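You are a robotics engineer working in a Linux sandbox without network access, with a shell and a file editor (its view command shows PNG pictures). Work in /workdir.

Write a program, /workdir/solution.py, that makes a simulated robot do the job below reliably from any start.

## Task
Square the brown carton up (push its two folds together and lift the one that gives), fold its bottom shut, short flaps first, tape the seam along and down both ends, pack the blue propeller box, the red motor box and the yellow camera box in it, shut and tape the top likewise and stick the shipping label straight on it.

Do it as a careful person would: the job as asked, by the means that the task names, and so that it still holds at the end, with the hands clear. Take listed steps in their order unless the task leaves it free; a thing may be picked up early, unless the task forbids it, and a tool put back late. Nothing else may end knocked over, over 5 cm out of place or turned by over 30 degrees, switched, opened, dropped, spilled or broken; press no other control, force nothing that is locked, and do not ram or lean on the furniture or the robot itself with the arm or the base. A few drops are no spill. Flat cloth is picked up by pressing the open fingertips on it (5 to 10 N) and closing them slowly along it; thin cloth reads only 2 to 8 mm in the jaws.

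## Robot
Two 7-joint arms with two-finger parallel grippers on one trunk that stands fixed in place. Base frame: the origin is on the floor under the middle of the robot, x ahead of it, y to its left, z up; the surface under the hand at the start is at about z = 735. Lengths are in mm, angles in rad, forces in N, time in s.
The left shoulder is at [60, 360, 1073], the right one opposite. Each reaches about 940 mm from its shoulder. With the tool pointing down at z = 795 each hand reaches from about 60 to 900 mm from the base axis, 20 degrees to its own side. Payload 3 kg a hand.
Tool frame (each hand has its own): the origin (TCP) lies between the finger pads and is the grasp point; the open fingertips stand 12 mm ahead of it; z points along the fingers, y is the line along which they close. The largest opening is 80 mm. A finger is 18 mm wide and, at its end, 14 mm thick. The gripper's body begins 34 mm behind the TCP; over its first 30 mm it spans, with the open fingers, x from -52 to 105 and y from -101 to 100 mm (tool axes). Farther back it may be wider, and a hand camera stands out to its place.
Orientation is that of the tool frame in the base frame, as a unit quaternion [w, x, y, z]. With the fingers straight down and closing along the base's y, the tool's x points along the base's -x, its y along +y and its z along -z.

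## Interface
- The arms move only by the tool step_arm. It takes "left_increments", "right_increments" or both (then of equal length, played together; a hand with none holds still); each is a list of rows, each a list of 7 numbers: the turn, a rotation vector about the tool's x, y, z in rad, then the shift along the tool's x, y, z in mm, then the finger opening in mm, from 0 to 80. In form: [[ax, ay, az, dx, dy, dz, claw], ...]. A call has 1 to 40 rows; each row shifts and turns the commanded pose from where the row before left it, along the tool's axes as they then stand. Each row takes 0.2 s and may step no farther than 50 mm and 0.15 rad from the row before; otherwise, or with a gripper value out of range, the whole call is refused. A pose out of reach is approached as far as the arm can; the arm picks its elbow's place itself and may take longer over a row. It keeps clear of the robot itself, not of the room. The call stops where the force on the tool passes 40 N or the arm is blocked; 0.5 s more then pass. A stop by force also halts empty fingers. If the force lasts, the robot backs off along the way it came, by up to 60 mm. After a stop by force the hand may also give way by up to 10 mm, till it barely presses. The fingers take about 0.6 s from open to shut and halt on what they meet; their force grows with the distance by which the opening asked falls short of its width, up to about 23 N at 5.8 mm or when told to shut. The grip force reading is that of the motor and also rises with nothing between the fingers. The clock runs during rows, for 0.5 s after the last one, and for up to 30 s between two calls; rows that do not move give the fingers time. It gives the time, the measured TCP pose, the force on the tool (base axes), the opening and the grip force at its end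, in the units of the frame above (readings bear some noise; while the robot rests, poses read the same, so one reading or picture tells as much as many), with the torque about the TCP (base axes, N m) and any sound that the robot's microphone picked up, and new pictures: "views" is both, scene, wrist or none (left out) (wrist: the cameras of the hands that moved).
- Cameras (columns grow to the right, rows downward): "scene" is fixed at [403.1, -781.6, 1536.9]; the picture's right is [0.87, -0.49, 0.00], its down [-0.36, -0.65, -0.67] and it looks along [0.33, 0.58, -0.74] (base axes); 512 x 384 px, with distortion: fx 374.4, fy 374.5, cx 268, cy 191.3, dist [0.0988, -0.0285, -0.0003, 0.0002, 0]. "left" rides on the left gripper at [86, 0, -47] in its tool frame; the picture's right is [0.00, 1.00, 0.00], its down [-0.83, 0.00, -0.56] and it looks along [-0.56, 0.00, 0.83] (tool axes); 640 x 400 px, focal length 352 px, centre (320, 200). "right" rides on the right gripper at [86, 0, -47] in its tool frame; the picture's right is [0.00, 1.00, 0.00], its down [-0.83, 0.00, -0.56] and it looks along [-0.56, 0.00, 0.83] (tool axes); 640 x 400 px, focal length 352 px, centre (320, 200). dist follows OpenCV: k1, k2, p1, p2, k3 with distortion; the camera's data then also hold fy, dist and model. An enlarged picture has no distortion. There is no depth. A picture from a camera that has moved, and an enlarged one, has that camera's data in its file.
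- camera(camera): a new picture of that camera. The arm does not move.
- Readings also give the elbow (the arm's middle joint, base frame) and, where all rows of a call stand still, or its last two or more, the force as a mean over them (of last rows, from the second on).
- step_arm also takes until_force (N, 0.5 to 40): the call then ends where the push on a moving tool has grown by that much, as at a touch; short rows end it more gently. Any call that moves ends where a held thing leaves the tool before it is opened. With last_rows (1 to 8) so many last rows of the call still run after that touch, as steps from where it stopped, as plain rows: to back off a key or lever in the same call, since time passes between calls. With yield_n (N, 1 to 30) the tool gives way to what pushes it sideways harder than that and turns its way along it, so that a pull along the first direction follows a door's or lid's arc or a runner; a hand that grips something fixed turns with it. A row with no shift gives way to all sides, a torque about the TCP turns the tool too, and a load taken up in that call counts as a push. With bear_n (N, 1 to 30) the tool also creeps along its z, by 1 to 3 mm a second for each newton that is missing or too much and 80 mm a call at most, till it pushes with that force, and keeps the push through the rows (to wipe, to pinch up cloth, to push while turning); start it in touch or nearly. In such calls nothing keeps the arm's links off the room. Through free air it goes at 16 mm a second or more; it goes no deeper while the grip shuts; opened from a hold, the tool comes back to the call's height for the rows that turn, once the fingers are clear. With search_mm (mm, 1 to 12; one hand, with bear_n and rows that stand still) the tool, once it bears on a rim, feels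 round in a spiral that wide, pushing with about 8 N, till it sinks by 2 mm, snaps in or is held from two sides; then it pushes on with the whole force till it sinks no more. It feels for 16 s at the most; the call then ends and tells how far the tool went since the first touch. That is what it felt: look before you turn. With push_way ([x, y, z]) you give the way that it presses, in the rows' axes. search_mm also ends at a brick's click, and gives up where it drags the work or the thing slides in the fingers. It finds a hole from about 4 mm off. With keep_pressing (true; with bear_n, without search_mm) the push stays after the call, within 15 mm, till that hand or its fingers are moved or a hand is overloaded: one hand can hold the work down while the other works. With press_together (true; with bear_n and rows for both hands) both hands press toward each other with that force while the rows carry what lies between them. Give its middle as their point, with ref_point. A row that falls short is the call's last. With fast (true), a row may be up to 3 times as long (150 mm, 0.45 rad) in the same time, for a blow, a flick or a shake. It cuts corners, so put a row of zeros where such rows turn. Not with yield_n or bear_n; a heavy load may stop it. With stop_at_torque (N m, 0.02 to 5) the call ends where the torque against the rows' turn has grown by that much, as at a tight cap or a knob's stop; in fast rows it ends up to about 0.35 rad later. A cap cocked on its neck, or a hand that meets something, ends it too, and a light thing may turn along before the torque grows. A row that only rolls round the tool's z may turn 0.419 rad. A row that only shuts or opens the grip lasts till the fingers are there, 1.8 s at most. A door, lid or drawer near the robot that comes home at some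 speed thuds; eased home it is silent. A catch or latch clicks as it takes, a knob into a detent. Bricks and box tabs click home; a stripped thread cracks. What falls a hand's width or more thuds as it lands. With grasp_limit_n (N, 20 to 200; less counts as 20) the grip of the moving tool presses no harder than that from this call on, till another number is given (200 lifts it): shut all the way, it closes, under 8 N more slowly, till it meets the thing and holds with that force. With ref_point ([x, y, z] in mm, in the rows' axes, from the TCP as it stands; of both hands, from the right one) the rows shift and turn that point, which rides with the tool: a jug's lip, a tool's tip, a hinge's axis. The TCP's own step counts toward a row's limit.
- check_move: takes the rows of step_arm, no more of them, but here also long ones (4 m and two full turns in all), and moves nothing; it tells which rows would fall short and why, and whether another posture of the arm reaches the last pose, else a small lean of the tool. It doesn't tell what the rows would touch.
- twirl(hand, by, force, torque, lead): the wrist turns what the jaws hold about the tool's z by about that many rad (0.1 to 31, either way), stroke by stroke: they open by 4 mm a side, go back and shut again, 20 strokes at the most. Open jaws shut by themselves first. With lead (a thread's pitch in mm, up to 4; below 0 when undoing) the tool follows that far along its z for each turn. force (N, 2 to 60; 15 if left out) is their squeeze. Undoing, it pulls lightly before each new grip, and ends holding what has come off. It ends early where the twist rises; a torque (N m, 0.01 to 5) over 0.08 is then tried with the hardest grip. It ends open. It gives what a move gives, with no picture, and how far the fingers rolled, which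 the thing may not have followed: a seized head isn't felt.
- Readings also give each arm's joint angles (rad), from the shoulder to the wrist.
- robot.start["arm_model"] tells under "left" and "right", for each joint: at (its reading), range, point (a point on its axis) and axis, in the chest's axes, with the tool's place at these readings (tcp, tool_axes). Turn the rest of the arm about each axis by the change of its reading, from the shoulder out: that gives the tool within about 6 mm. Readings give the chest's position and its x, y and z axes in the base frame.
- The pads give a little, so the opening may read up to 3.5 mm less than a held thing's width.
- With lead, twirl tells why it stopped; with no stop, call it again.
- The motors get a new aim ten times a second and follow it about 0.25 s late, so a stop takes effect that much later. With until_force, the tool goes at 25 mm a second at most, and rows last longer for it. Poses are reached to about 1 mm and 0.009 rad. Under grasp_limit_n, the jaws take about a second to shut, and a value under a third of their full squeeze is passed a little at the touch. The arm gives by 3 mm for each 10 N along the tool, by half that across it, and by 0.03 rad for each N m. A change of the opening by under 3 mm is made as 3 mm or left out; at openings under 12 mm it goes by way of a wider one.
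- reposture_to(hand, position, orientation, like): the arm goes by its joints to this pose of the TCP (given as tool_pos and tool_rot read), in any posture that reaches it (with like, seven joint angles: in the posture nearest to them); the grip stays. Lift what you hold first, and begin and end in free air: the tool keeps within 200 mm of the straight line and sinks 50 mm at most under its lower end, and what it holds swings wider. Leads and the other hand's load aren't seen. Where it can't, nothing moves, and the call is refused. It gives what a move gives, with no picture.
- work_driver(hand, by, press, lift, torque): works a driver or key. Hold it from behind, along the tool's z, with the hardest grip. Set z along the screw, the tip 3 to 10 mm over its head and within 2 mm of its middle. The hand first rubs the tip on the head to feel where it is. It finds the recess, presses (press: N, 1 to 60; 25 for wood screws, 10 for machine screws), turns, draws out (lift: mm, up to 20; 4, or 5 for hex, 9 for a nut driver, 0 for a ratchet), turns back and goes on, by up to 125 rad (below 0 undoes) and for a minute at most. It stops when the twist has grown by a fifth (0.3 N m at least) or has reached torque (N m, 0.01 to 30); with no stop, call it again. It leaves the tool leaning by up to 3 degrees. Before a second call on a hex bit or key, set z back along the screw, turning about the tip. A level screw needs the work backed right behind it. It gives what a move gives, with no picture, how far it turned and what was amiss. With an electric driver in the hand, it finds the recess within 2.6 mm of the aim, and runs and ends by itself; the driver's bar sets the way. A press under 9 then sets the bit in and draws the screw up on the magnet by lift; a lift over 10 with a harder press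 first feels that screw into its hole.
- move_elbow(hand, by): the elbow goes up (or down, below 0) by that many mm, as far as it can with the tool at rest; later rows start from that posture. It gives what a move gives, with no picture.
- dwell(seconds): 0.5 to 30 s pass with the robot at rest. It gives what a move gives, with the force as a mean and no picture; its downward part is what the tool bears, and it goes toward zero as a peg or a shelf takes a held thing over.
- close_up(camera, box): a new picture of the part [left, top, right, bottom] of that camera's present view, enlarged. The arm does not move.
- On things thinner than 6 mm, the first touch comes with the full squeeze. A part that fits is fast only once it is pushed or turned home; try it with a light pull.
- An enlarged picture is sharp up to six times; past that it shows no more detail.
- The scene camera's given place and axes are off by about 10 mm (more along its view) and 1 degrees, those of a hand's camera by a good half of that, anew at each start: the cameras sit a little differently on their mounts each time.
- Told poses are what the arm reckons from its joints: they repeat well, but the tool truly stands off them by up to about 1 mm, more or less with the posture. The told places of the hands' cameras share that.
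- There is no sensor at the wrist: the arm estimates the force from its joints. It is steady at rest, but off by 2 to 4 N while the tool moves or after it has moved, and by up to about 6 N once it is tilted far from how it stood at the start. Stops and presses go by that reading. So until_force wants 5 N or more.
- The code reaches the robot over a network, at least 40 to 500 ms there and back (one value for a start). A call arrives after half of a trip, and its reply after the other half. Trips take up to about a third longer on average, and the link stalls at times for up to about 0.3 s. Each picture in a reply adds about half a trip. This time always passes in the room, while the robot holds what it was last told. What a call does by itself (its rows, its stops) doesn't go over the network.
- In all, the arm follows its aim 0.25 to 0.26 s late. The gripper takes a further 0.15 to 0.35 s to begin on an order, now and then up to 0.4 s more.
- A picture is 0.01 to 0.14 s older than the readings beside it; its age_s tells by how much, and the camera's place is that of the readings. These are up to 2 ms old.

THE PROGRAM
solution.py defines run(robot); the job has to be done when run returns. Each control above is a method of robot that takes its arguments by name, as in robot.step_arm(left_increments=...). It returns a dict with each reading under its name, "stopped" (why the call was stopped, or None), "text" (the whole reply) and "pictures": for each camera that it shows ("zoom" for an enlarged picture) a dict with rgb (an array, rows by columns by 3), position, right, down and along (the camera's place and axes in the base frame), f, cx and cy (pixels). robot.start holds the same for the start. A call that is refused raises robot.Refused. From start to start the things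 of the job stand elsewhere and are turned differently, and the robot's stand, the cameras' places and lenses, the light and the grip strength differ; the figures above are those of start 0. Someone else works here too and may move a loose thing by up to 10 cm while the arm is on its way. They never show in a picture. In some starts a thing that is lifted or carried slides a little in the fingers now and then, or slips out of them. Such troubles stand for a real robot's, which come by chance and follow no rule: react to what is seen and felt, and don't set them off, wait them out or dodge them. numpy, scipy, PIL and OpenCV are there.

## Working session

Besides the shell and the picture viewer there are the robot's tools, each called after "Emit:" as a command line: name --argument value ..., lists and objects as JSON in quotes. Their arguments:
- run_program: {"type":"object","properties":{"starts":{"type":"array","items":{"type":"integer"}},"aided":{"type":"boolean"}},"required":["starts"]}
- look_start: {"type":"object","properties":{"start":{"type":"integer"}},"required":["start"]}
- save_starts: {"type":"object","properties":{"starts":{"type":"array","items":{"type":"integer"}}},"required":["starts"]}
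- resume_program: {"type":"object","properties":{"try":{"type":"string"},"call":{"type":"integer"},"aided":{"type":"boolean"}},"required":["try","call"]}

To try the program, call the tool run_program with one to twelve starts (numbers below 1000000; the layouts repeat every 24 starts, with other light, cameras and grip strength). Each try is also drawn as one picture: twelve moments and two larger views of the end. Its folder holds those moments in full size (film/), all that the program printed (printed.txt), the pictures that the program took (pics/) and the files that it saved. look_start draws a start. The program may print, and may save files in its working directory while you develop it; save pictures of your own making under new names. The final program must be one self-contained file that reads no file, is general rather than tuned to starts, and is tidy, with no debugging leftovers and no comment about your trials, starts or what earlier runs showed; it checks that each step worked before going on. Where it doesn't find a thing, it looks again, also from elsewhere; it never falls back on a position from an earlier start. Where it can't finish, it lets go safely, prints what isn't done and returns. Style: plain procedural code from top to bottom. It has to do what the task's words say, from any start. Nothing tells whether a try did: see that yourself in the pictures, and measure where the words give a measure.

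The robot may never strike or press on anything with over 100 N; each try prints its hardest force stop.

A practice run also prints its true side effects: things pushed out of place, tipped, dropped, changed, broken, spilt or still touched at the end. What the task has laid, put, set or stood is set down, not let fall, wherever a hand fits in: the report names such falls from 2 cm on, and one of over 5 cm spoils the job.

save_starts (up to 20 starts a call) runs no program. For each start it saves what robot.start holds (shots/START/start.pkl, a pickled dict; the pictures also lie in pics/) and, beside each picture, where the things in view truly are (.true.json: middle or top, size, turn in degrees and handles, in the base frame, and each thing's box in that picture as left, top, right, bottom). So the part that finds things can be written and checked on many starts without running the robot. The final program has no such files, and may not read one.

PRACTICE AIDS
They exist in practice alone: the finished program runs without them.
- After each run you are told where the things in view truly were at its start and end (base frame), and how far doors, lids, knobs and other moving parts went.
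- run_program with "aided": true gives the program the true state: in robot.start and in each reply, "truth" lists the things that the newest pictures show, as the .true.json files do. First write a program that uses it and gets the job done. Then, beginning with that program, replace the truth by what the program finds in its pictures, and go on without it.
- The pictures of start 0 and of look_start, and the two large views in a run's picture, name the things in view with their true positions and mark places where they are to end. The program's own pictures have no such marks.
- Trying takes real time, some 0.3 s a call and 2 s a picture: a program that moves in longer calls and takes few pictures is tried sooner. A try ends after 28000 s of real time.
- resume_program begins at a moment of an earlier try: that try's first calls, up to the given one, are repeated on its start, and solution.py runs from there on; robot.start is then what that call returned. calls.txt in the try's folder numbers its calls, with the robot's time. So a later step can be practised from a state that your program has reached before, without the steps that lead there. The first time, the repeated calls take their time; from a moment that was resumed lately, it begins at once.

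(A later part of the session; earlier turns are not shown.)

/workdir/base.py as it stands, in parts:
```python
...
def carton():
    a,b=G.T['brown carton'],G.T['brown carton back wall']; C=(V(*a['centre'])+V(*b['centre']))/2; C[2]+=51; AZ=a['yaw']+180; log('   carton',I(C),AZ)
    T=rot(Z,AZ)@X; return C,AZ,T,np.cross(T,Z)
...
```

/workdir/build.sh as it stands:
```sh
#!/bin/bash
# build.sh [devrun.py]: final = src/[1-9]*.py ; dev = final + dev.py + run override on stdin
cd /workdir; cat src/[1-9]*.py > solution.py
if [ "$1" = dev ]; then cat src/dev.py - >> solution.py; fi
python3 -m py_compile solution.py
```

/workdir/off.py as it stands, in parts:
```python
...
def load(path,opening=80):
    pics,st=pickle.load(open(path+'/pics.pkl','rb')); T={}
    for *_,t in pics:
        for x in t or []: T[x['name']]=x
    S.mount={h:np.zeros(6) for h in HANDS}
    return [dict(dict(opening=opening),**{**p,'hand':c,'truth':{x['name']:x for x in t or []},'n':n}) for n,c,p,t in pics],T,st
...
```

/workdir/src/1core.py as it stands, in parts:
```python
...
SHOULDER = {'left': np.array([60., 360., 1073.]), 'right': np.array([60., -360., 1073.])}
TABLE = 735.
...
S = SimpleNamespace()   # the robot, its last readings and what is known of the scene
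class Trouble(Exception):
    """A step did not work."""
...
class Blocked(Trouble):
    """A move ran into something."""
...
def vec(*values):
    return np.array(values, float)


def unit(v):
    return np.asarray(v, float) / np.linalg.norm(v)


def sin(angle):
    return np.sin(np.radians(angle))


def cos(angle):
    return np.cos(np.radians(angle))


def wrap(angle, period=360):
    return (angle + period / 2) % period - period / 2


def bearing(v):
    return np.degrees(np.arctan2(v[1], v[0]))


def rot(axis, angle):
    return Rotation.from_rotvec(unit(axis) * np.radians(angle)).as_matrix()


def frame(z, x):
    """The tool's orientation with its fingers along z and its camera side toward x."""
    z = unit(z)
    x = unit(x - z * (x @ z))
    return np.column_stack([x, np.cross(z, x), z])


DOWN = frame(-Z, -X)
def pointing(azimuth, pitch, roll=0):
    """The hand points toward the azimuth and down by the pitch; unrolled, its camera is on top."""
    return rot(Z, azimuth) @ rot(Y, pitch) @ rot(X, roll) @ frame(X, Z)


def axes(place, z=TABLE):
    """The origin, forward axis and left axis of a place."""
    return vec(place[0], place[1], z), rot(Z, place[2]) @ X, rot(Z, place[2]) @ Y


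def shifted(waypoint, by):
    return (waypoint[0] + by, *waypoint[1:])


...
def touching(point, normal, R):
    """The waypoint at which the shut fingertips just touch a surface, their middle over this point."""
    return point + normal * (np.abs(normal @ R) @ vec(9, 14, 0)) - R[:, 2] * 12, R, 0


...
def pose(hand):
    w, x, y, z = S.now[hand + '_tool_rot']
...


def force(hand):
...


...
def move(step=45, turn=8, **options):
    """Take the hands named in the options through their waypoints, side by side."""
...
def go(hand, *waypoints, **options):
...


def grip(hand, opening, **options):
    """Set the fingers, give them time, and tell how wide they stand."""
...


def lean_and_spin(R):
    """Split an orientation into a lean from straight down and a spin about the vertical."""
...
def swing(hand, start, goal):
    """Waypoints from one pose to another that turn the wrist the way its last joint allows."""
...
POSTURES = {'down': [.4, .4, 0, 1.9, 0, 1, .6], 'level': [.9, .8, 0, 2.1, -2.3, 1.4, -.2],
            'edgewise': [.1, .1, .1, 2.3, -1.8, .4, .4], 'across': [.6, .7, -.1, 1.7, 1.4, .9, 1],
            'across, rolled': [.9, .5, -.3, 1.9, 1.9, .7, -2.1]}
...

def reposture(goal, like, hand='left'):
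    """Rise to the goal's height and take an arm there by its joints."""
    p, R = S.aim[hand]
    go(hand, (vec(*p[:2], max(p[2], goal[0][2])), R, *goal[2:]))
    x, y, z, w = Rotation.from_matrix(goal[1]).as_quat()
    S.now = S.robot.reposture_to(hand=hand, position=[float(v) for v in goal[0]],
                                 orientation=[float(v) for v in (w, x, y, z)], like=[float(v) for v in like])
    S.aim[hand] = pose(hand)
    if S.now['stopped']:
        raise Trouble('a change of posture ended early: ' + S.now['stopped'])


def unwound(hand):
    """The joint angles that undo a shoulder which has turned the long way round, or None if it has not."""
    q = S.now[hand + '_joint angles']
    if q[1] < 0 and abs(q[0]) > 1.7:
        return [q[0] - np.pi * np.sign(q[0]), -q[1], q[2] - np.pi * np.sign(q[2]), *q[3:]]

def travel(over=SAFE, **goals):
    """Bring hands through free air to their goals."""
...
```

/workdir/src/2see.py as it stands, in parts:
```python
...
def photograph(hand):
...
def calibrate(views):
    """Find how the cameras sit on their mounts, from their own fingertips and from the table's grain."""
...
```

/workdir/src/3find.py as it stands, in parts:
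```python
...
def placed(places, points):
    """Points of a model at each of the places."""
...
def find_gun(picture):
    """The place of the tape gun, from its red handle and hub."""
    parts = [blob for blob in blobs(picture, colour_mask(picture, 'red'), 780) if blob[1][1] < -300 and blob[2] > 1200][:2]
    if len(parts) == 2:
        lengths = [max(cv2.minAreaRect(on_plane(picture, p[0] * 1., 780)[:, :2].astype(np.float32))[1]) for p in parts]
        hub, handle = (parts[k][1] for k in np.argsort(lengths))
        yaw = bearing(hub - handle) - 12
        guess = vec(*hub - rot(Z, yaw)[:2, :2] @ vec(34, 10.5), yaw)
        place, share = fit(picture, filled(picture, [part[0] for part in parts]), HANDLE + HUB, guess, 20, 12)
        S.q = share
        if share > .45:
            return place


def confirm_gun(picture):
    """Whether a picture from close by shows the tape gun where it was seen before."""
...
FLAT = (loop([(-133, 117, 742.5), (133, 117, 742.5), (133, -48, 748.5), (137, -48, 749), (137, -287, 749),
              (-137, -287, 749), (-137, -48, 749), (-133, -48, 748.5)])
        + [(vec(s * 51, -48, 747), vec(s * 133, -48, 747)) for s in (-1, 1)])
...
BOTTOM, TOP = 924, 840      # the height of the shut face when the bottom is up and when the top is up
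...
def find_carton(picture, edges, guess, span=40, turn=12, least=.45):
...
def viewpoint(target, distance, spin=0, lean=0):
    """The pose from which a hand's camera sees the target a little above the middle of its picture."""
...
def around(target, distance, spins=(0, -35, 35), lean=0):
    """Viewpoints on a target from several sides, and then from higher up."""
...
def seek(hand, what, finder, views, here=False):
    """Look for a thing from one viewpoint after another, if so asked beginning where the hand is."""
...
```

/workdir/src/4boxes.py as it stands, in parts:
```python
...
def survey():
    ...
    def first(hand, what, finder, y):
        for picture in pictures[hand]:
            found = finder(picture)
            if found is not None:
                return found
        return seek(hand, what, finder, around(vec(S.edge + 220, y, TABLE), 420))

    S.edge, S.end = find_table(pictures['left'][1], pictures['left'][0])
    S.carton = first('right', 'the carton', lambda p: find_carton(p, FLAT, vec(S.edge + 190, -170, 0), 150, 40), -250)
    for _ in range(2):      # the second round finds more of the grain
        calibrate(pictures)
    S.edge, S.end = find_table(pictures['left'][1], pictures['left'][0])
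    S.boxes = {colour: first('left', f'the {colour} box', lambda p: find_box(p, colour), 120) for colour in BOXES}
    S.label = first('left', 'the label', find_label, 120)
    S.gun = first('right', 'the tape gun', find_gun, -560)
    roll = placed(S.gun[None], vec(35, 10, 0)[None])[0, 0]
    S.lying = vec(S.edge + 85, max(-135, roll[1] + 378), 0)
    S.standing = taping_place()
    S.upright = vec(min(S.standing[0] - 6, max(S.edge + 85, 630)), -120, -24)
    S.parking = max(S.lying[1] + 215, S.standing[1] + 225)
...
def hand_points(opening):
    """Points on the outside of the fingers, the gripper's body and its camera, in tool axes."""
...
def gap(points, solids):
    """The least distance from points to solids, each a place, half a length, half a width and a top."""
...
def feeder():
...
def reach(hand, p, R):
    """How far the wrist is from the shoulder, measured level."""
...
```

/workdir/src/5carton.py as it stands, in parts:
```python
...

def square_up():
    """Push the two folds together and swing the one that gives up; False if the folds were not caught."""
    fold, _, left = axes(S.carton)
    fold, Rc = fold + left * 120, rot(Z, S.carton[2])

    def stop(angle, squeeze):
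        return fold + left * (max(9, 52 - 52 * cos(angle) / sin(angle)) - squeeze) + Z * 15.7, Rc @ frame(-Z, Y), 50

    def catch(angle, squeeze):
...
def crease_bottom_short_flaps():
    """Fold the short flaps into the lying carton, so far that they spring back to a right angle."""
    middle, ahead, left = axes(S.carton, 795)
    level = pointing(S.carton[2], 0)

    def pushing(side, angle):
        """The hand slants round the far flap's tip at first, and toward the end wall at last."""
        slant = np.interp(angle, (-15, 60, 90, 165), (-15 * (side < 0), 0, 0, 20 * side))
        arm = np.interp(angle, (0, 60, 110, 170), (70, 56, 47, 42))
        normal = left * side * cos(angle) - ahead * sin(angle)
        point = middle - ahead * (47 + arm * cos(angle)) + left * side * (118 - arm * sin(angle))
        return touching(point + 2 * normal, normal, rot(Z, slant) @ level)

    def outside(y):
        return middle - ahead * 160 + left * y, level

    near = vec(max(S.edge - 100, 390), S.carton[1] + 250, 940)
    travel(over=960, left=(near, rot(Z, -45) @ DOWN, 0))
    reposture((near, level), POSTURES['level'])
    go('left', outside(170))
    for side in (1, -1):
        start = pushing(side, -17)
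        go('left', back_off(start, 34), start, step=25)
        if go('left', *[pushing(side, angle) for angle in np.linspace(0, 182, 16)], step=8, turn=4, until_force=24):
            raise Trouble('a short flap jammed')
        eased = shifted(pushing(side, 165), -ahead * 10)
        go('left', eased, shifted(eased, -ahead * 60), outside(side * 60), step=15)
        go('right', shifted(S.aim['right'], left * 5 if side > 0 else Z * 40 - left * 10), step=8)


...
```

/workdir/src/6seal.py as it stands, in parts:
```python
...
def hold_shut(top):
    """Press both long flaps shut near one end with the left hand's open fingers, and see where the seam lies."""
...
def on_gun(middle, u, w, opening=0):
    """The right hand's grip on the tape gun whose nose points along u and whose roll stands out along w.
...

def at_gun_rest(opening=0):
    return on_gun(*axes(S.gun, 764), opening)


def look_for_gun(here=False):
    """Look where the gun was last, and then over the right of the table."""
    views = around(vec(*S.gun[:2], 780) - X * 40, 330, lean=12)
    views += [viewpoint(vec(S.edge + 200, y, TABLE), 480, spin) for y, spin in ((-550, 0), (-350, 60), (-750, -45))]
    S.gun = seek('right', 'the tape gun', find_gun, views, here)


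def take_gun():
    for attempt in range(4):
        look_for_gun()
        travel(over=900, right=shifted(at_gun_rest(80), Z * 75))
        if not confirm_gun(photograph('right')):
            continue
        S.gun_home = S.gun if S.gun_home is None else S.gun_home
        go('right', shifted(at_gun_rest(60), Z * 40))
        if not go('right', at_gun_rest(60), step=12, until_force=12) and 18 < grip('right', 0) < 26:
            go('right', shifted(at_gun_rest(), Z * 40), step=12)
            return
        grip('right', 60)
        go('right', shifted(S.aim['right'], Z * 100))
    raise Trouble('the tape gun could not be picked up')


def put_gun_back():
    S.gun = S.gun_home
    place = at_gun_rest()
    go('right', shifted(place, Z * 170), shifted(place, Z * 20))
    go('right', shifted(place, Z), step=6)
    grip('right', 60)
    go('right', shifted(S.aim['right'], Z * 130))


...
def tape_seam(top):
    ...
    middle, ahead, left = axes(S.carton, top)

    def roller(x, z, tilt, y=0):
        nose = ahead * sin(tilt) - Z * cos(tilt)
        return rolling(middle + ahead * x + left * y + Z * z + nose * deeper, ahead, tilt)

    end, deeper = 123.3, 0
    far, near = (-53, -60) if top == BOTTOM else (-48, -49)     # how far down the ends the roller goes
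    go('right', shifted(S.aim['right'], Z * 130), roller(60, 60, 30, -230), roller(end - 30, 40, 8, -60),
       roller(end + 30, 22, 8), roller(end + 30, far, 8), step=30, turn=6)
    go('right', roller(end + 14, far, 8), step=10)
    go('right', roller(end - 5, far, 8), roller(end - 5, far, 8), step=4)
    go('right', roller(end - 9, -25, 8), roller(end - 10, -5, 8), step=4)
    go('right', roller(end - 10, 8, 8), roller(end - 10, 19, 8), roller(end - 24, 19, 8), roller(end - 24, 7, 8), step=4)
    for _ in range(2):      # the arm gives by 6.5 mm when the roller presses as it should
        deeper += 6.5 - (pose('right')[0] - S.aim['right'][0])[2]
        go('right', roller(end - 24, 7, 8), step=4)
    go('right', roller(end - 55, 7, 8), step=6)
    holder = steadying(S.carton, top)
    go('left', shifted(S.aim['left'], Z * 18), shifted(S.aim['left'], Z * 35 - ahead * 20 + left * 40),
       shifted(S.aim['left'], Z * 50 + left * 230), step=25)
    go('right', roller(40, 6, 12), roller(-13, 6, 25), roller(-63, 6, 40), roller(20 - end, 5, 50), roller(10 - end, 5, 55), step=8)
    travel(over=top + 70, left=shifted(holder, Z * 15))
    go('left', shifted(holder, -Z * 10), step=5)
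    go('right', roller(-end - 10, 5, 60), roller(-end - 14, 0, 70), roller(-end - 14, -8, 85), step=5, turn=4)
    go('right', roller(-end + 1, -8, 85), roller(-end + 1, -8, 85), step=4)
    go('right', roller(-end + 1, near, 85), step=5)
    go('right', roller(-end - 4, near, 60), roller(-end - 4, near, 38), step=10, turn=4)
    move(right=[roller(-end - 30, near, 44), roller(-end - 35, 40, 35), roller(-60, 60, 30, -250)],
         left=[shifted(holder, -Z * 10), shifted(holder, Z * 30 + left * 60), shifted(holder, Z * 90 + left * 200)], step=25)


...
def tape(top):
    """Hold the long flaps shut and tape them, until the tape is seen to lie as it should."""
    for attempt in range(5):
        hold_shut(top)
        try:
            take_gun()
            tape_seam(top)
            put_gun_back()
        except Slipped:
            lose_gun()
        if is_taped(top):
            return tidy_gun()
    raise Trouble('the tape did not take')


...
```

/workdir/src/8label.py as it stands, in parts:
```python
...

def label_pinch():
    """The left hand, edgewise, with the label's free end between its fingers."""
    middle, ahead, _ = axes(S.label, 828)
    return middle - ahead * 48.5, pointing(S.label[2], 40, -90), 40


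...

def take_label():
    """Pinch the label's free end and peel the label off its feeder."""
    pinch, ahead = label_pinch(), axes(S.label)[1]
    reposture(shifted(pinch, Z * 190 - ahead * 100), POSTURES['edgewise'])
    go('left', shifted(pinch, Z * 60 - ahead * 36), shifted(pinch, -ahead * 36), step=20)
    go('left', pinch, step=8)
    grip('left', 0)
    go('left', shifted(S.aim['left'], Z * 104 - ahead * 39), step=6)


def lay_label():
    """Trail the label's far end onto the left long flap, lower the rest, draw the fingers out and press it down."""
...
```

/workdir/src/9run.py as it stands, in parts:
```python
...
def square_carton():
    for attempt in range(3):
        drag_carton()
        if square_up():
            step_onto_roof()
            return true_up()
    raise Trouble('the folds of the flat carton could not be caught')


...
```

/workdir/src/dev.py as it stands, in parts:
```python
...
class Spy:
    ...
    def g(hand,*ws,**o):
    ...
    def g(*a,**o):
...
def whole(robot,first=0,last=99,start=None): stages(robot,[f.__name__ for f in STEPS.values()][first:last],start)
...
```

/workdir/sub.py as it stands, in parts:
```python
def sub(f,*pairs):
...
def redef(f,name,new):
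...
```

View /workdir/v/a.png

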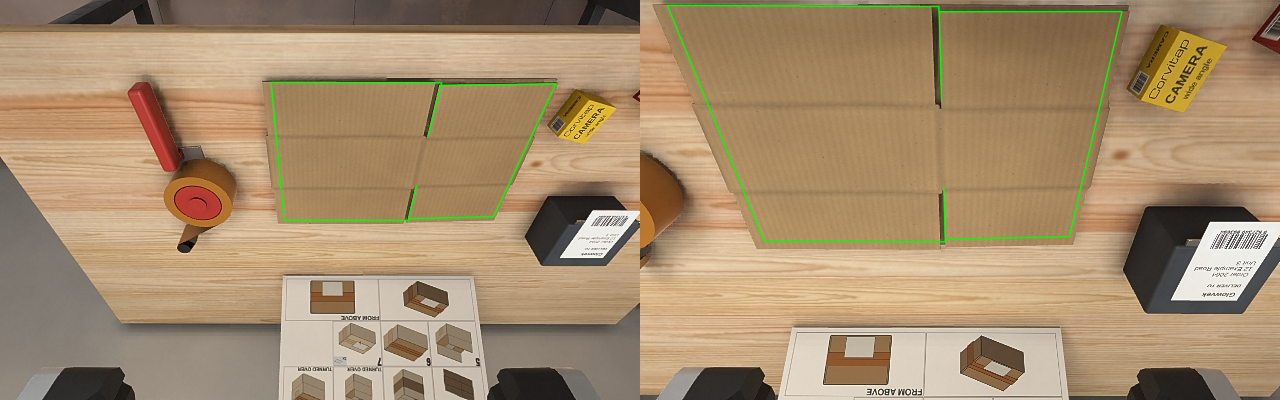

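```bash
cd /workdir
python3 - <<'E'
from sub import *
sub('4boxes.py',("""    S.carton = first('right', 'the carton', lambda p: find_carton(p, FLAT, vec(S.edge + 190, -170, 0), 150, 40), -250)
    for _ in range(2):      # the second round finds more of the grain
        calibrate(pictures)
""","""    guess = vec(S.edge + 190, -170, 0)
    S.carton = find_carton(pictures['right'][0], FLAT, guess, 150, 40, least=-1)
    calibrate(pictures)
    S.carton = first('right', 'the carton', lambda p: find_carton(p, FLAT, guess, 150, 40), -250)
    calibrate(pictures)     # the second round finds more of the grain
"""))
redef('1core.py','reposture','''
def reposture(goal, like, hand='left'):
    """Rise to the goal's height and take an arm there by its joints; if it finds no way, try from and to poses near by."""
    p, R = S.aim[hand]
    start = vec(*p[:2], max(p[2], goal[0][2]))
    x, y, z, w = Rotation.from_matrix(goal[1]).as_quat()
    for share, aside in ((0, (0, 0, 0)), (0, (35, 0, 25)), (.5, (35, 0, 25)), (1, (0, 0, 60)), (1, (70, 0, 90))):
        with suppress(OutOfReach, S.robot.Refused):
            go(hand, (start + (goal[0] + aside - start) * share, R, *goal[2:]))
            S.now = S.robot.reposture_to(hand=hand, position=[float(v) for v in goal[0] + aside],
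                                         orientation=[float(v) for v in (w, x, y, z)], like=[float(v) for v in like])
            S.aim[hand] = pose(hand)
            if S.now['stopped']:
                raise Blocked('a hand ran into something')
            return go(hand, goal) if any(aside) else None
    go(hand, *swing(hand, S.aim[hand], goal))
''')
redef('5carton.py','square_up','''
def square_up(harder):
    """Push the two folds together and swing the one that gives up; False if the carton did not open."""
    fold, _, left = axes(S.carton)
    fold, Rc, low = fold + left * 120, rot(Z, S.carton[2]), 16

    def stop(angle, squeeze):
        aside = max(9, 52 - 52 * cos(angle) / sin(angle)) - squeeze
        return fold + left * aside + Z * (low + 1.5 * (angle > 20)), Rc @ frame(-Z, Y), 50

    def catch(angle, squeeze):
        R = Rc @ rot(X, 6) @ DOWN
        corner = fold + left * (squeeze - 240 - 170 * cos(angle)) + Z * (170 * sin(angle) + 7.7 * cos(angle) + 2)
        return corner - Z * 80 * sin(6) - R @ vec(0, -40, 12), R, 80

    def through(*stages, step=6, **options):
        """Each stage is an angle of the walls and how far each hand presses in."""
        return move(left=[stop(*stage) for stage in stages], right=[catch(*stage) for stage in stages], step=step, **options)

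    def span():
        return (pose('left')[0] - pose('right')[0]) @ left

    travel(over=S.clear, left=shifted(stop(2, -12), Z * 20), right=shifted(catch(2, -12), Z * 20))
    if through((2, -12), step=5, until_force=12):
        return False
    low += TABLE + 14.5 - .6 * harder - pose('left')[0][2]      # the fold gives only when it is pushed very low down
    through((2, 15 + harder))
    flat = span()
    if (force('left') - force('right')) @ left > 20:
        through((4, 15 + harder), (6, 14 + harder))
        through((9, 10), (14, 6), (20, 5))
        if span() < flat - 5.5:
            for attempt in range(3):
                with suppress(Blocked):
                    ahead = [angle for angle in (30, 45, 53, 60, 70, 80) if catch(angle, 5)[0][2] > pose('right')[0][2]]
                    through(*[(angle, 5 - 2 * attempt) for angle in ahead], (90, 5))
                    go('left', shifted(S.aim['left'], left * 25), shifted(S.aim['left'], left * 60 + Z * 150))
                    S.carton = vec(*(fold - left * 125)[:2], S.carton[2])
                    return True
            raise Trouble('the carton jammed half open')
        through((14, 4), (2, 4))
    through((2, -12))
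    return False
''')
sub('9run.py',("if square_up():","if square_up(harder=attempt):"))
redef('8label.py','label_pinch','''
def label_pinch(opening=56):
    """The left hand, edgewise, at the label's free end, which bends up about a line 38 mm in as the fingers shut."""
    middle, ahead, _ = axes(S.label, 810)
    R = pointing(S.label[2], 40, -90)
    return middle - ahead * 19 - R @ Z * np.interp(opening, (0, 16, 30, 49), (38.5, 38.3, 36.7, 32)), R, opening
''')
redef('8label.py','take_label','''
def take_label():
    """Pinch the label's free end and peel the label off its feeder."""
    pinch, ahead = label_pinch(), axes(S.label)[1]
    reposture(shifted(pinch, Z * 190 - ahead * 100), POSTURES['edgewise'])
    go('left', shifted(pinch, Z * 60 - ahead * 36), shifted(pinch, -ahead * 36), step=20)
    go('left', pinch, step=8)
    with suppress(Blocked):
        go('left', *[label_pinch(opening) for opening in (50, 44, 38, 30, 23, 16, 16, 16, 0, 0, 0)])
    go('left', shifted(label_pinch(0), Z * 98 - ahead * 39), step=6)
''')
sub('6seal.py',("""    def roller(x, z, tilt, y=0):
        nose = ahead * sin(tilt) - Z * cos(tilt)
        return rolling(middle + ahead * x + left * y + Z * z + nose * deeper, ahead, tilt)
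""","""    def roller(x, z, tilt, y=0, lean=0):
        nose = ahead * sin(tilt) - Z * cos(tilt)
        return rolling(middle + ahead * x + left * y + Z * z + nose * deeper, ahead, tilt, lean)
"""),
("""    go('right', shifted(S.aim['right'], Z * 130), roller(60, 60, 30, -230), roller(end - 30, 40, 8, -60),
       roller(end + 30, 22, 8), roller(end + 30, far, 8), step=30, turn=6)
    go('right', roller(end + 14, far, 8), step=10)
    go('right', roller(end - 5, far, 8), roller(end - 5, far, 8), step=4)
""","""    go('right', roller(end - 10, 815 - top, 45, -220, 35), roller(end + 27, far, 28, -130, 12), roller(end + 27, far, 8),
       *[roller(end + out, far, 8) for out in (20, 14, 10, 6, 2, -2, -5, -5)])
"""),
("""    move(right=[roller(-end - 30, near, 44), roller(-end - 35, 40, 35), roller(-60, 60, 30, -250)],
         left=[shifted(holder, -Z * 10), shifted(holder, Z * 30 + left * 60), shifted(holder, Z * 90 + left * 200)], step=25)
""","""    away = [(-end - 28, near, 44), (-end - 30, near + 10, 40, -145, 5), (0, 815 - top, 45, -240, 35)]
    move(right=[roller(*stop) for stop in away] + [shifted(at_gun_rest(S.gun_home), Z * 45)],
         left=[shifted(holder, -Z * 10), shifted(holder, Z * 30 + left * 60), shifted(holder, Z * 90 + left * 200)])
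"""))
redef('6seal.py','rolling','''
def rolling(point, ahead, tilt, lean=0):
    """The grip that puts the gun's roller at a point, nose down, its handle tilted back from 'ahead' and leant left."""
    up = rot(ahead, -lean) @ Z
    u, w = ahead * sin(tilt) - up * cos(tilt), ahead * cos(tilt) + up * sin(tilt)
    return on_gun(point - u * 141.5 + w * 50.5, u, w)
''')
redef('6seal.py','at_gun_rest','''
def at_gun_rest(place, opening=0):
    return on_gun(*axes(place, 764), opening)
''')
redef('6seal.py','look_for_gun','''
def look_for_gun():
    """Look where the gun was last, and then over the right of the table."""
    views = around(vec(*S.gun[:2], 780) - X * 40, 330, lean=12)
    views += [viewpoint(vec(S.edge + 200, y, TABLE), 480, spin) for y, spin in ((-550, 0), (-350, 60), (-750, -45))]
    S.gun = seek('right', 'the tape gun', find_gun, views)
    if S.gun_home is None:
        S.gun_home = S.gun


def room_at_gun(p, R, opening):
    """How well the right hand clears the carton in a pose, stays within its reach and within the range of its wrist."""
    twist = wrap(lean_and_spin(R)[1] - bearing(p - SHOULDER['right']) - 45)
    clearance = gap(p + hand_points(opening) @ R.T, [(S.carton, 125, 92, S.top + 10)])
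    return min(clearance - 4, 785 - reach('right', p, R), 140 - abs(twist))


def draw_gun_home():
    """Press the fingertips on the hub of a gun that cannot be taken as it lies, and slide it toward its home."""
    def pressing(share, spin, lean):
        place = S.gun + vec(*S.gun_home[:2] - S.gun[:2], np.clip(wrap(S.gun_home[2] - S.gun[2]), -70, 70)) * share
        hub = placed(place[None], vec(35, 10, 788)[None])[0, 0]
        outward = np.cross(Z, unit((hub - SHOULDER['right']) * (1, 1, 0)))
        return *touching(hub, Z, rot(outward, -lean) @ rot(Z, spin + place[2]) @ DOWN)[:2], 40

    shares = np.linspace(0, 1, 7)
    ways = [[pressing(share, spin, lean) for share in shares] for spin in range(0, 360, 15) for lean in (0, 15)]
    way = max(ways, key=lambda way: min(room_at_gun(*stop) for stop in way))
    if room_at_gun(*way[0]) < -3:
        raise Trouble('the tape gun is out of reach')
    travel(over=S.top + 60, right=shifted(way[0], Z * 30))
    go('right', way[0], step=6)
    go('right', *way, shifted(way[-1], Z * 40), step=12)
''')
redef('6seal.py','take_gun','''
def take_gun():
    for attempt in range(6):
        look_for_gun()
        if room_at_gun(*at_gun_rest(S.gun, 80)) < 0:
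            draw_gun_home()
            continue
        travel(over=900, right=shifted(at_gun_rest(S.gun, 80), Z * 75))
        if not confirm_gun(photograph('right')):
            continue
        go('right', shifted(at_gun_rest(S.gun, 60), Z * 40))
        if not go('right', at_gun_rest(S.gun, 60), step=12, until_force=12) and 18 < grip('right', 0) < 26:
            return go('right', shifted(at_gun_rest(S.gun), Z * 45), step=15)
        grip('right', 60)
        go('right', shifted(S.aim['right'], Z * 100))
    raise Trouble('the tape gun could not be picked up')
''')
redef('6seal.py','put_gun_back','''
def put_gun_back():
    S.gun = S.gun_home
    place = at_gun_rest(S.gun)
    go('right', *swing('right', S.aim['right'], shifted(place, Z * 45)), *[shifted(place, Z * z) for z in (20, 13, 7, 3, 1)])
    grip('right', 60)
    go('right', shifted(S.aim['right'], Z * 130))
''')
sub('6seal.py',("    for attempt in range(5):\n        hold_shut(top)","    S.top = top\n    for attempt in range(5):\n        hold_shut(top)"))
sub('3find.py',("blob[1][1] < -300 and","blob[1][1] < -170 and"))
E
cat > /tmp/a.py <<'E'
exec(open('/workdir/off.py').read())
# clearance of gun to table and carton along the new approach
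G=np.array([(u,w,s) for u,w in [(141.5+12*cos(a),-50.5+12*sin(a)) for a in range(0,360,45)]+[(35.5+53.5*cos(a),9+53.5*sin(a)) for a in range(0,360,30)]+[(-153,-27),(-153,-7),(130,-25)] for s in(-29,29)])
p0,R0,_=on_gun(vec(0,0,0),X,Y); Gt=(G-p0)@R0
for r in sorted(glob.glob('runs/087_*'))[:]:
    P,T,st=load(r)
    if 'standing' not in st: continue
    C=st['standing']; gun=st.get('gun_home'); gun=st['gun'] if gun is None else gun; o=[]
    for top in(BOTTOM,TOP):
        middle,ahead,left=axes(C,top); end=123.3; far,near=(-53,-60) if top==BOTTOM else (-48,-49)
        def roller(x,z,t,y=0,l=0): return rolling(middle+ahead*x+left*y+Z*z,ahead,t,l)
        rest_=shifted(at_gun_rest(gun),Z*45)
        for W in([rest_,roller(end - 10, 815 - top, 45, -220, 35), roller(end + 27, far, 28, -130, 12), roller(end + 27, far, 8)],[roller(*s) for s in [(-end - 28, near, 44), (-end - 30, near + 10, 40, -145, 5), (0, 815 - top, 45, -240, 35)]]+[rest_]):
            zt=gc=hc=1e9; n=[]; xm=0; rm=0
            for a,b in zip(W,W[1:]):
                rv=Rotation.from_matrix(a[1].T@b[1]).as_rotvec(); n.append(int(np.ceil(max(np.linalg.norm(b[0]-a[0])/45,np.degrees(np.linalg.norm(rv))/8))))
                for t in np.linspace(0,1,15):
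                    p=a[0]+(b[0]-a[0])*t; R=a[1]@Rotation.from_rotvec(rv*t).as_matrix(); g=p+Gt@R.T; h=p+hand_points(22)@R.T
                    zt=min(zt,g[:,2].min()-735,h[:,2].min()-735); gc=min(gc,gap(g,[(C,123,88,top)])); hc=min(hc,gap(h,[(C,123,88,top)])); xm=max(xm,g[:,0].max()); rm=max(rm,reach('right',p,R))
            o.append('z%d g%d h%d x%d r%d %s'%(zt,gc,hc,xm-st['edge'],rm,n))
    print(r[9:],C.round(),*o,sep=' | ')
E
python3 /tmp/a.py; grep -h leaflet -A0 -r shots/*/pics/*scene*.true.json | head -0; python3 - <<'E'
import json,glob
for n in range(24):
    for f in glob.glob('/workdir/shots/%d/pics/*.true.json'%n):
        d=json.load(open(f)); d=d if isinstance(d,list) else d.get('things',[])
        l=[t for t in d if t['name']=='leaflet']
        if l: print(n,l[0]['centre'],l[0]['size'],l[0]['yaw'],end='; '); break
E
```

```text
start10 | [ 598. -130.   24.] | z44 g8 h31 x437 r762 [8, 4, 3] | z44 g16 h47 x437 r603 [3, 4, 8] | z38 g15 h88 x437 r762 [8, 4, 3] | z44 g16 h100 x437 r603 [3, 4, 8]
start13 | [688. -90.   0.] | z45 g8 h31 x443 r780 [9, 4, 3] | z45 g16 h47 x443 r686 [3, 4, 9] | z38 g15 h88 x443 r780 [9, 4, 3] | z44 g16 h100 x443 r686 [3, 4, 9]
start14 | [688. -90.   0.] | z45 g8 h31 x417 r780 [10, 4, 3] | z45 g16 h47 x417 r679 [3, 4, 10] | z38 g15 h88 x417 r780 [10, 4, 3] | z44 g16 h100 x417 r679 [3, 4, 10]
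start16 | [ 634. -140.   16.] | z40 g8 h31 x394 r774 [8, 4, 3] | z40 g16 h47 x394 r624 [3, 4, 8] | z38 g15 h88 x394 r774 [8, 4, 3] | z40 g16 h100 x394 r624 [3, 4, 8]
start17 | [ 670. -140.    8.] | z45 g8 h31 x425 r786 [9, 4, 3] | z45 g16 h47 x425 r695 [3, 4, 9] | z38 g15 h88 x425 r786 [9, 4, 3] | z44 g16 h100 x425 r695 [3, 4, 9]
start20 | [ 598. -130.   24.] | z39 g8 h31 x390 r762 [7, 4, 3] | z39 g16 h47 x390 r562 [3, 4, 7] | z38 g15 h88 x390 r762 [7, 4, 3] | z39 g16 h100 x390 r562 [3, 4, 7]
start22 | [ 628. -180.   16.] | z45 g8 h31 x368 r766 [9, 4, 3] | z45 g16 h47 x368 r633 [3, 4, 8] | z38 g15 h88 x368 r766 [9, 4, 3] | z44 g16 h100 x368 r633 [3, 4, 8]
start23 | [ 634. -150.   16.] | z39 g8 h31 x371 r773 [9, 4, 3] | z39 g16 h47 x326 r598 [3, 4, 8] | z38 g15 h88 x371 r773 [9, 4, 3] | z39 g16 h100 x326 r598 [3, 4, 8]
start6 | [ 634. -160.   16.] | z45 g8 h31 x369 r773 [9, 4, 3] | z45 g16 h47 x351 r588 [3, 4, 9] | z38 g15 h88 x369 r773 [9, 4, 3] | z44 g16 h100 x351 r588 [3, 4, 9]
start8 | [ 634. -140.   16.] | z45 g8 h31 x368 r774 [9, 4, 3] | z45 g16 h47 x366 r577 [3, 4, 9] | z38 g15 h88 x368 r774 [9, 4, 3] | z44 g16 h100 x366 r577 [3, 4, 9]
start9 | [ 634. -150.   16.] | z43 g8 h31 x455 r773 [8, 4, 3] | z43 g16 h47 x455 r684 [3, 4, 8] | z38 g15 h88 x455 r773 [8, 4, 3] | z43 g16 h100 x455 r684 [3, 4, 8]
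```

```bash
cd /workdir; cat > /tmp/a.py <<'E'
exec(open('/workdir/off.py').read())
for r in sorted(glob.glob('runs/087_*')+glob.glob('runs/086_*')):
    P,T,st=load(r); l=T.get('leaflet'); print(r[9:],st['edge'],l and (l['centre'],l['size'],l['yaw'],l['tilt']),st.get('standing'))
E
python3 /tmp/a.py | cut -c1-150; grep -n "at_gun_rest()" src/*.py; grep -n "^def lay_label" -A12 src/8label.py | head -5
```

```text
start1 559.8 None [ 670. -140.    8.]
start12 458.4 None [ 586. -170.   24.]
start19 461.6 None [ 598. -130.   24.]
start2 458.79999999999995 None [ 598. -130.   24.]
start5 508.29999999999995 None [ 634. -150.   16.]
start7 507.9 None [ 634. -150.   16.]
start10 459.29999999999995 None [ 598. -130.   24.]
start13 558.5 ([1085.0, -94.0, 868.0], [420.0, 193.0, 265.0], -96.0, 0) [688. -90.   0.]
start14 559.2 ([1104.0, -81.0, 868.0], [420.0, 193.0, 265.0], -90.0, 0) [688. -90.   0.]
start16 509.0 ([1020.0, -133.0, 868.0], [420.0, 193.0, 265.0], -96.0, 0) [ 634. -140.   16.]
start17 562.3 ([1088.0, -217.0, 868.0], [420.0, 193.0, 265.0], -76.0, 0) [ 670. -140.    8.]
start20 458.1 ([1028.0, -263.0, 868.0], [420.0, 193.0, 265.0], -83.0, 0) [ 598. -130.   24.]
start21 463.1 None None
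start22 508.5 None [ 628. -180.   16.]
start23 508.5 None [ 634. -150.   16.]
start6 510.29999999999995 None [ 634. -160.   16.]
start8 511.79999999999995 None [ 634. -140.   16.]
start9 511.1 None [ 634. -150.   16.]
48:def lay_label():
49-    """Trail the label's far end onto the left long flap, lower the rest, draw the fingers out and press it down."""
50-    middle, ahead, left = axes(S.carton, TOP)
51-
52-    def trailing(x, z, pitch, opening=0):
```

```bash
cd /workdir; ./build.sh dev <<'E'
def run(robot): whole(robot)
E
```

```text
(no output)
```

Emit:
run_program --starts '[1,2,5,6,7,8,9,10,11,12,13,21]' --aided true

```text
start 1: the program ran to its end; ended at 387 s after 153 calls; force stops 1, the hardest at 40 N; side effects: order carton back bottom is still touched; order carton front bottom is still touched; order gun is still touched; picture: runs/088_start1/film.png
truly, at the start (base frame, mm): brown carton middle [757.0, -221.0, 737.0], turned -87.0 degrees; blue propeller box middle [660.0, 210.0, 750.0], turned -57.0 degrees; brown carton inside top [712.0, -223.0, 823.0], turned -87.0 degrees; red motor box middle [752.0, 32.0, 752.0], turned -54.0 degrees; yellow camera box middle [621.0, -5.0, 752.0], turned -22.0 degrees; shipping label middle [793.0, 194.0, 810.0], turned -119.0 degrees; label feeder middle [815.0, 181.0, 772.0], turned -119.0 degrees; brown carton back bottom flap middle [671.0, -395.0, 747.0], turned to 0.0 degrees (shut 90.0, open 0.0); brown carton front bottom flap middle [663.0, -225.0, 737.0], turned to 0.0 degrees (shut 90.0, open 0.0); brown carton left bottom flap middle [665.0, -190.0, 744.0], turned to 0.0 degrees (shut 90.0, open 0.0); brown carton right bottom flap middle [676.0, -430.0, 740.0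], turned to -0.0 degrees (shut 90.0, open 0.0); brown carton back wall middle [764.0, -391.0, 747.0], turned to 178.0 degrees (shut 90.0, open 0.0); brown carton left wall middle [755.0, -186.0, 744.0], turned to 2.0 degrees (shut 90.0, open 0.0)
truly, at the end (base frame, mm): brown carton middle [678.0, -224.0, 871.0], turned 7.0 degrees; blue propeller box middle [640.0, 259.0, 750.0], turned -90.0 degrees; brown carton inside top [667.0, -138.0, 916.0], turned 7.0 degrees; yellow camera box middle [835.0, 335.0, 752.0], turned -90.0 degrees; shipping label middle [793.0, 194.0, 810.0], turned -119.0 degrees; brown carton left bottom flap middle [593.0, -149.0, 918.0], turned to 90.0 degrees (shut 90.0, open 0.0); red tape gun middle [741.0, -292.0, 920.0], turned -22.0 degrees; brown carton left wall middle [550.0, -153.0, 871.0], turned to 87.7 degrees (shut 90.0, open 0.0); brown carton front bottom flap middle [673.0, -182.0, 925.0], turned to 85.5 degrees (shut 90.0, open 0.0); brown carton back bottom flap middle [668.0, -94.0, 925.0], turned to 86.8 degrees (shut 90.0, open 0.0); brown carton back wall middle [663.0, -51.0, 871.0], turned to 92.3 degrees (shut 90.0, open 0.0); brown carton left top flap middle [550.0, -153.0, 782.0], turned to 0.0 degrees (shut 90.0, open 0.0); brown carton right bottom flap middle [748.0, -127.0, 918.0], turned to 90.0 degrees (shut 90.0, open 0.0); brown carton front top flap middle [678.0, -224.0, 778.0], turned to 0.4 degrees (shut 90.0, open 0.0); brown carton right wall middle [791.0, -123.0, 871.0], turned to 87.7 degrees (shut 90.0, open 0.0); brown carton back top flap middle [663.0, -52.0, 778.0], turned to 1.4 degrees (shut 90.0, open 0.0)
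truly, parts that move: brown carton back bottom flap turns from 90 (shut) to 0 (open) degrees: 0 at the start, -2.8 to 90.3 on the way, 86.8 at the end; brown carton front bottom flap turns from 90 (shut) to 0 (open) degrees: 0 at the start, 0 to 90.3 on the way, 85.5 at the end; brown carton left bottom flap turns from 90 (shut) to 0 (open) degrees: 0 at the start, 0 to 169.4 on the way, 90 at the end; brown carton right bottom flap turns from 90 (shut) to 0 (open) degrees: -0 at the start, -0 to 171.5 on the way, 90 at the end; brown carton back wall turns from 90 (shut) to 0 (open) degrees: 178 at the start, 88.1 to 178 on the way, 92.3 at the end; brown carton left wall turns from 90 (shut) to 0 (open) degrees: 2 at the start, 2 to 91.9 on the way, 87.7 at the end; brown carton back top flap turns from 90 (shut) to 0 (open) degrees: 0 at the start, -0.3 to 1.4 on the way, 1.4 at the end; brown carton front top flap turns from 90 (shut) to 0 (open) degrees: 0 at the start, 0 to 1.9 on the way, 0.4 at the end

start 2: the program ran to its end; ended at 133 s after 54 calls; force stops 1, the hardest at 40 N; side effects: order carton is still touched; order carton right is still touched; order carton left is still touched; picture: runs/088_start2/film.png
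truly, at the start (base frame, mm): brown carton middle [644.0, -67.0, 737.0], turned -102.0 degrees; blue propeller box middle [605.0, 216.0, 750.0], turned -162.0 degrees; brown carton inside top [600.0, -58.0, 823.0], turned -102.0 degrees; red motor box middle [745.0, 240.0, 752.0], turned 98.0 degrees; yellow camera box middle [720.0, 127.0, 752.0], turned -100.0 degrees; shipping label middle [827.0, 158.0, 810.0], turned -86.0 degrees; brown carton back wall middle [607.0, -233.0, 747.0], turned to 178.0 degrees (shut 90.0, open 0.0); brown carton back bottom flap middle [516.0, -213.0, 747.0], turned to 0.0 degrees (shut 90.0, open 0.0); brown carton right wall middle [600.0, -268.0, 740.0], turned to 2.0 degrees (shut 90.0, open 0.0); brown carton back top flap middle [699.0, -254.0, 747.0], turned to 0.0 degrees (shut 90.0, open 0.0); brown carton right bottom flap middle [512.0, -248.0, 740.0], turned to -0.0 degrees (shut 90.0, open 0.0); brown carton right top flap middle [687.0, -287.0, 740.0], turned to -0.0 degrees (shut 90.0, open 0.0); brown carton front bottom flap middle [552.0, -47.0, 737.0], turned to 0.0 degrees (shut 90.0, open 0.0); brown carton left wall middle [651.0, -33.0, 744.0], turned to 2.0 degrees (shut 90.0, open 0.0); brown carton front top flap middle [735.0, -88.0, 737.0], turned to 0.0 degrees (shut 90.0, open 0.0); brown carton left bottom flap middle [564.0, -14.0, 744.0], turned to 0.0 degrees (shut 90.0, open 0.0)
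truly, at the end (base frame, mm): blue propeller box middle [605.0, 216.0, 750.0], turned -162.0 degrees; red motor box middle [745.0, 240.0, 752.0], turned 98.0 degrees; yellow camera box middle [629.0, 330.0, 752.0], turned 0.0 degrees; shipping label middle [827.0, 158.0, 810.0], turned -86.0 degrees; brown carton back wall middle [542.0, -292.0, 747.0], turned to 178.0 degrees (shut 90.0, open 0.0); brown carton left wall middle [544.0, -87.0, 744.0], turned to 2.0 degrees (shut 90.0, open 0.0); brown carton right bottom flap middle [452.0, -326.0, 740.0], turned to -0.0 degrees (shut 90.0, open 0.0); brown carton back top flap middle [636.0, -292.0, 747.0], turned to 0.0 degrees (shut 90.0, open 0.0); brown carton back bottom flap middle [449.0, -291.0, 747.0], turned to 0.0 degrees (shut 90.0, open 0.0); brown carton left bottom flap middle [454.0, -86.0, 744.0], turned to 0.0 degrees (shut 90.0, open 0.0); brown carton left top flap middle [634.0, -87.0, 744.0], turned to 0.0 degrees (shut 90.0, open 0.0); brown carton front bottom flap middle [450.0, -121.0, 737.0], turned to 0.1 degrees (shut 90.0, open 0.0); brown carton front top flap middle [637.0, -123.0, 737.0], turned to 0.0 degrees (shut 90.0, open 0.0); red tape gun middle [697.0, -520.0, 764.0], turned 10.0 degrees; label feeder middle [853.0, 160.0, 772.0], turned -86.0 degrees
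truly, parts that move: brown carton back wall turns from 90 (shut) to 0 (open) degrees: 178 at the start, 178 to 178 on the way, 178 at the end; brown carton back bottom flap turns from 90 (shut) to 0 (open) degrees: 0 at the start, 0 to 0 on the way, 0 at the end; brown carton right wall turns from 90 (shut) to 0 (open) degrees: 2 at the start, 2 to 2 on the way, 2 at the end; brown carton back top flap turns from 90 (shut) to 0 (open) degrees: 0 at the start, 0 to 0 on the way, 0 at the end; brown carton right bottom flap turns from 90 (shut) to 0 (open) degrees: -0 at the start, -0 to -0 on the way, -0 at the end; brown carton right top flap turns from 90 (shut) to 0 (open) degrees: -0 at the start, -0 to -0 on the way, -0 at the end; brown carton front bottom flap turns from 90 (shut) to 0 (open) degrees: 0 at the start, 0 to 0.1 on the way, 0.1 at the end; brown carton left wall turns from 90 (shut) to 0 (open) degrees: 2 at the start, 2 to 2 on the way, 2 at the end

start 5: the program ran to its end; ended at 325 s after 117 calls; force stops 1, the hardest at 41 N; side effects: order carton back bottom is still touched; order carton front bottom is still touched; order gun is still touched; picture: runs/088_start5/film.png
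truly, at the start (base frame, mm): brown carton middle [770.0, -228.0, 737.0], turned -95.0 degrees; blue propeller box middle [734.0, 2.0, 750.0], turned -73.0 degrees; brown carton inside top [725.0, -224.0, 823.0], turned -95.0 degrees; red motor box middle [630.0, 151.0, 752.0], turned -101.0 degrees; yellow camera box middle [588.0, 17.0, 752.0], turned 58.0 degrees; shipping label middle [846.0, 39.0, 810.0], turned -103.0 degrees; brown carton front bottom flap middle [676.0, -219.0, 737.0], turned to 0.0 degrees (shut 90.0, open 0.0); brown carton left bottom flap middle [684.0, -185.0, 744.0], turned to 0.0 degrees (shut 90.0, open 0.0); brown carton back bottom flap middle [660.0, -388.0, 747.0], turned to 0.0 degrees (shut 90.0, open 0.0); brown carton right bottom flap middle [661.0, -424.0, 740.0], turned to -0.0 degrees (shut 90.0, open 0.0); brown carton left wall middle [773.0, -193.0, 744.0], turned to 2.0 degrees (shut 90.0, open 0.0); brown carton back wall middle [754.0, -397.0, 747.0], turned to 178.0 degrees (shut 90.0, open 0.0)
truly, at the end (base frame, mm): brown carton middle [650.0, -234.0, 871.0], turned 15.0 degrees; blue propeller box middle [742.0, 268.0, 750.0], turned -1.0 degrees; brown carton inside top [627.0, -151.0, 916.0], turned 15.0 degrees; red motor box middle [630.0, 151.0, 752.0], turned -101.0 degrees; shipping label middle [846.0, 39.0, 810.0], turned -103.0 degrees; brown carton left bottom flap middle [555.0, -172.0, 918.0], turned to 90.0 degrees (shut 90.0, open 0.0); red tape gun middle [723.0, -296.0, 921.0], turned -13.0 degrees; brown carton left wall middle [512.0, -182.0, 871.0], turned to 87.7 degrees (shut 90.0, open 0.0); brown carton front bottom flap middle [638.0, -193.0, 926.0], turned to 85.3 degrees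 (shut 90.0, open 0.0); brown carton back bottom flap middle [622.0, -107.0, 925.0], turned to 86.5 degrees (shut 90.0, open 0.0); brown carton back wall middle [610.0, -65.0, 871.0], turned to 92.3 degrees (shut 90.0, open 0.0); brown carton left top flap middle [513.0, -182.0, 781.0], turned to 0.0 degrees (shut 90.0, open 0.0); brown carton right bottom flap middle [705.0, -127.0, 918.0], turned to 90.0 degrees (shut 90.0, open 0.0); brown carton front top flap middle [650.0, -234.0, 778.0], turned to 0.8 degrees (shut 90.0, open 0.0); brown carton right wall middle [748.0, -117.0, 871.0], turned to 87.7 degrees (shut 90.0, open 0.0); brown carton back top flap middle [610.0, -66.0, 778.0], turned to 0.5 degrees (shut 90.0, open 0.0)
truly, parts that move: brown carton front bottom flap turns from 90 (shut) to 0 (open) degrees: 0 at the start, 0 to 90.3 on the way, 85.3 at the end; brown carton left bottom flap turns from 90 (shut) to 0 (open) degrees: 0 at the start, 0 to 168.7 on the way, 90 at the end; brown carton back bottom flap turns from 90 (shut) to 0 (open) degrees: 0 at the start, -2.8 to 90.3 on the way, 86.5 at the end; brown carton right bottom flap turns from 90 (shut) to 0 (open) degrees: -0 at the start, -0 to 170.2 on the way, 90 at the end; brown carton left wall turns from 90 (shut) to 0 (open) degrees: 2 at the start, 2 to 91.5 on the way, 87.7 at the end; brown carton back wall turns from 90 (shut) to 0 (open) degrees: 178 at the start, 88.5 to 178 on the way, 92.3 at the end; brown carton right wall turns from 90 (shut) to 0 (open) degrees: 2 at the start, 2 to 91.5 on the way, 87.7 at the end; brown carton back top flap turns from 90 (shut) to 0 (open) degrees: 0 at the start, -0.2 to 0.7 on the way, 0.5 at the end

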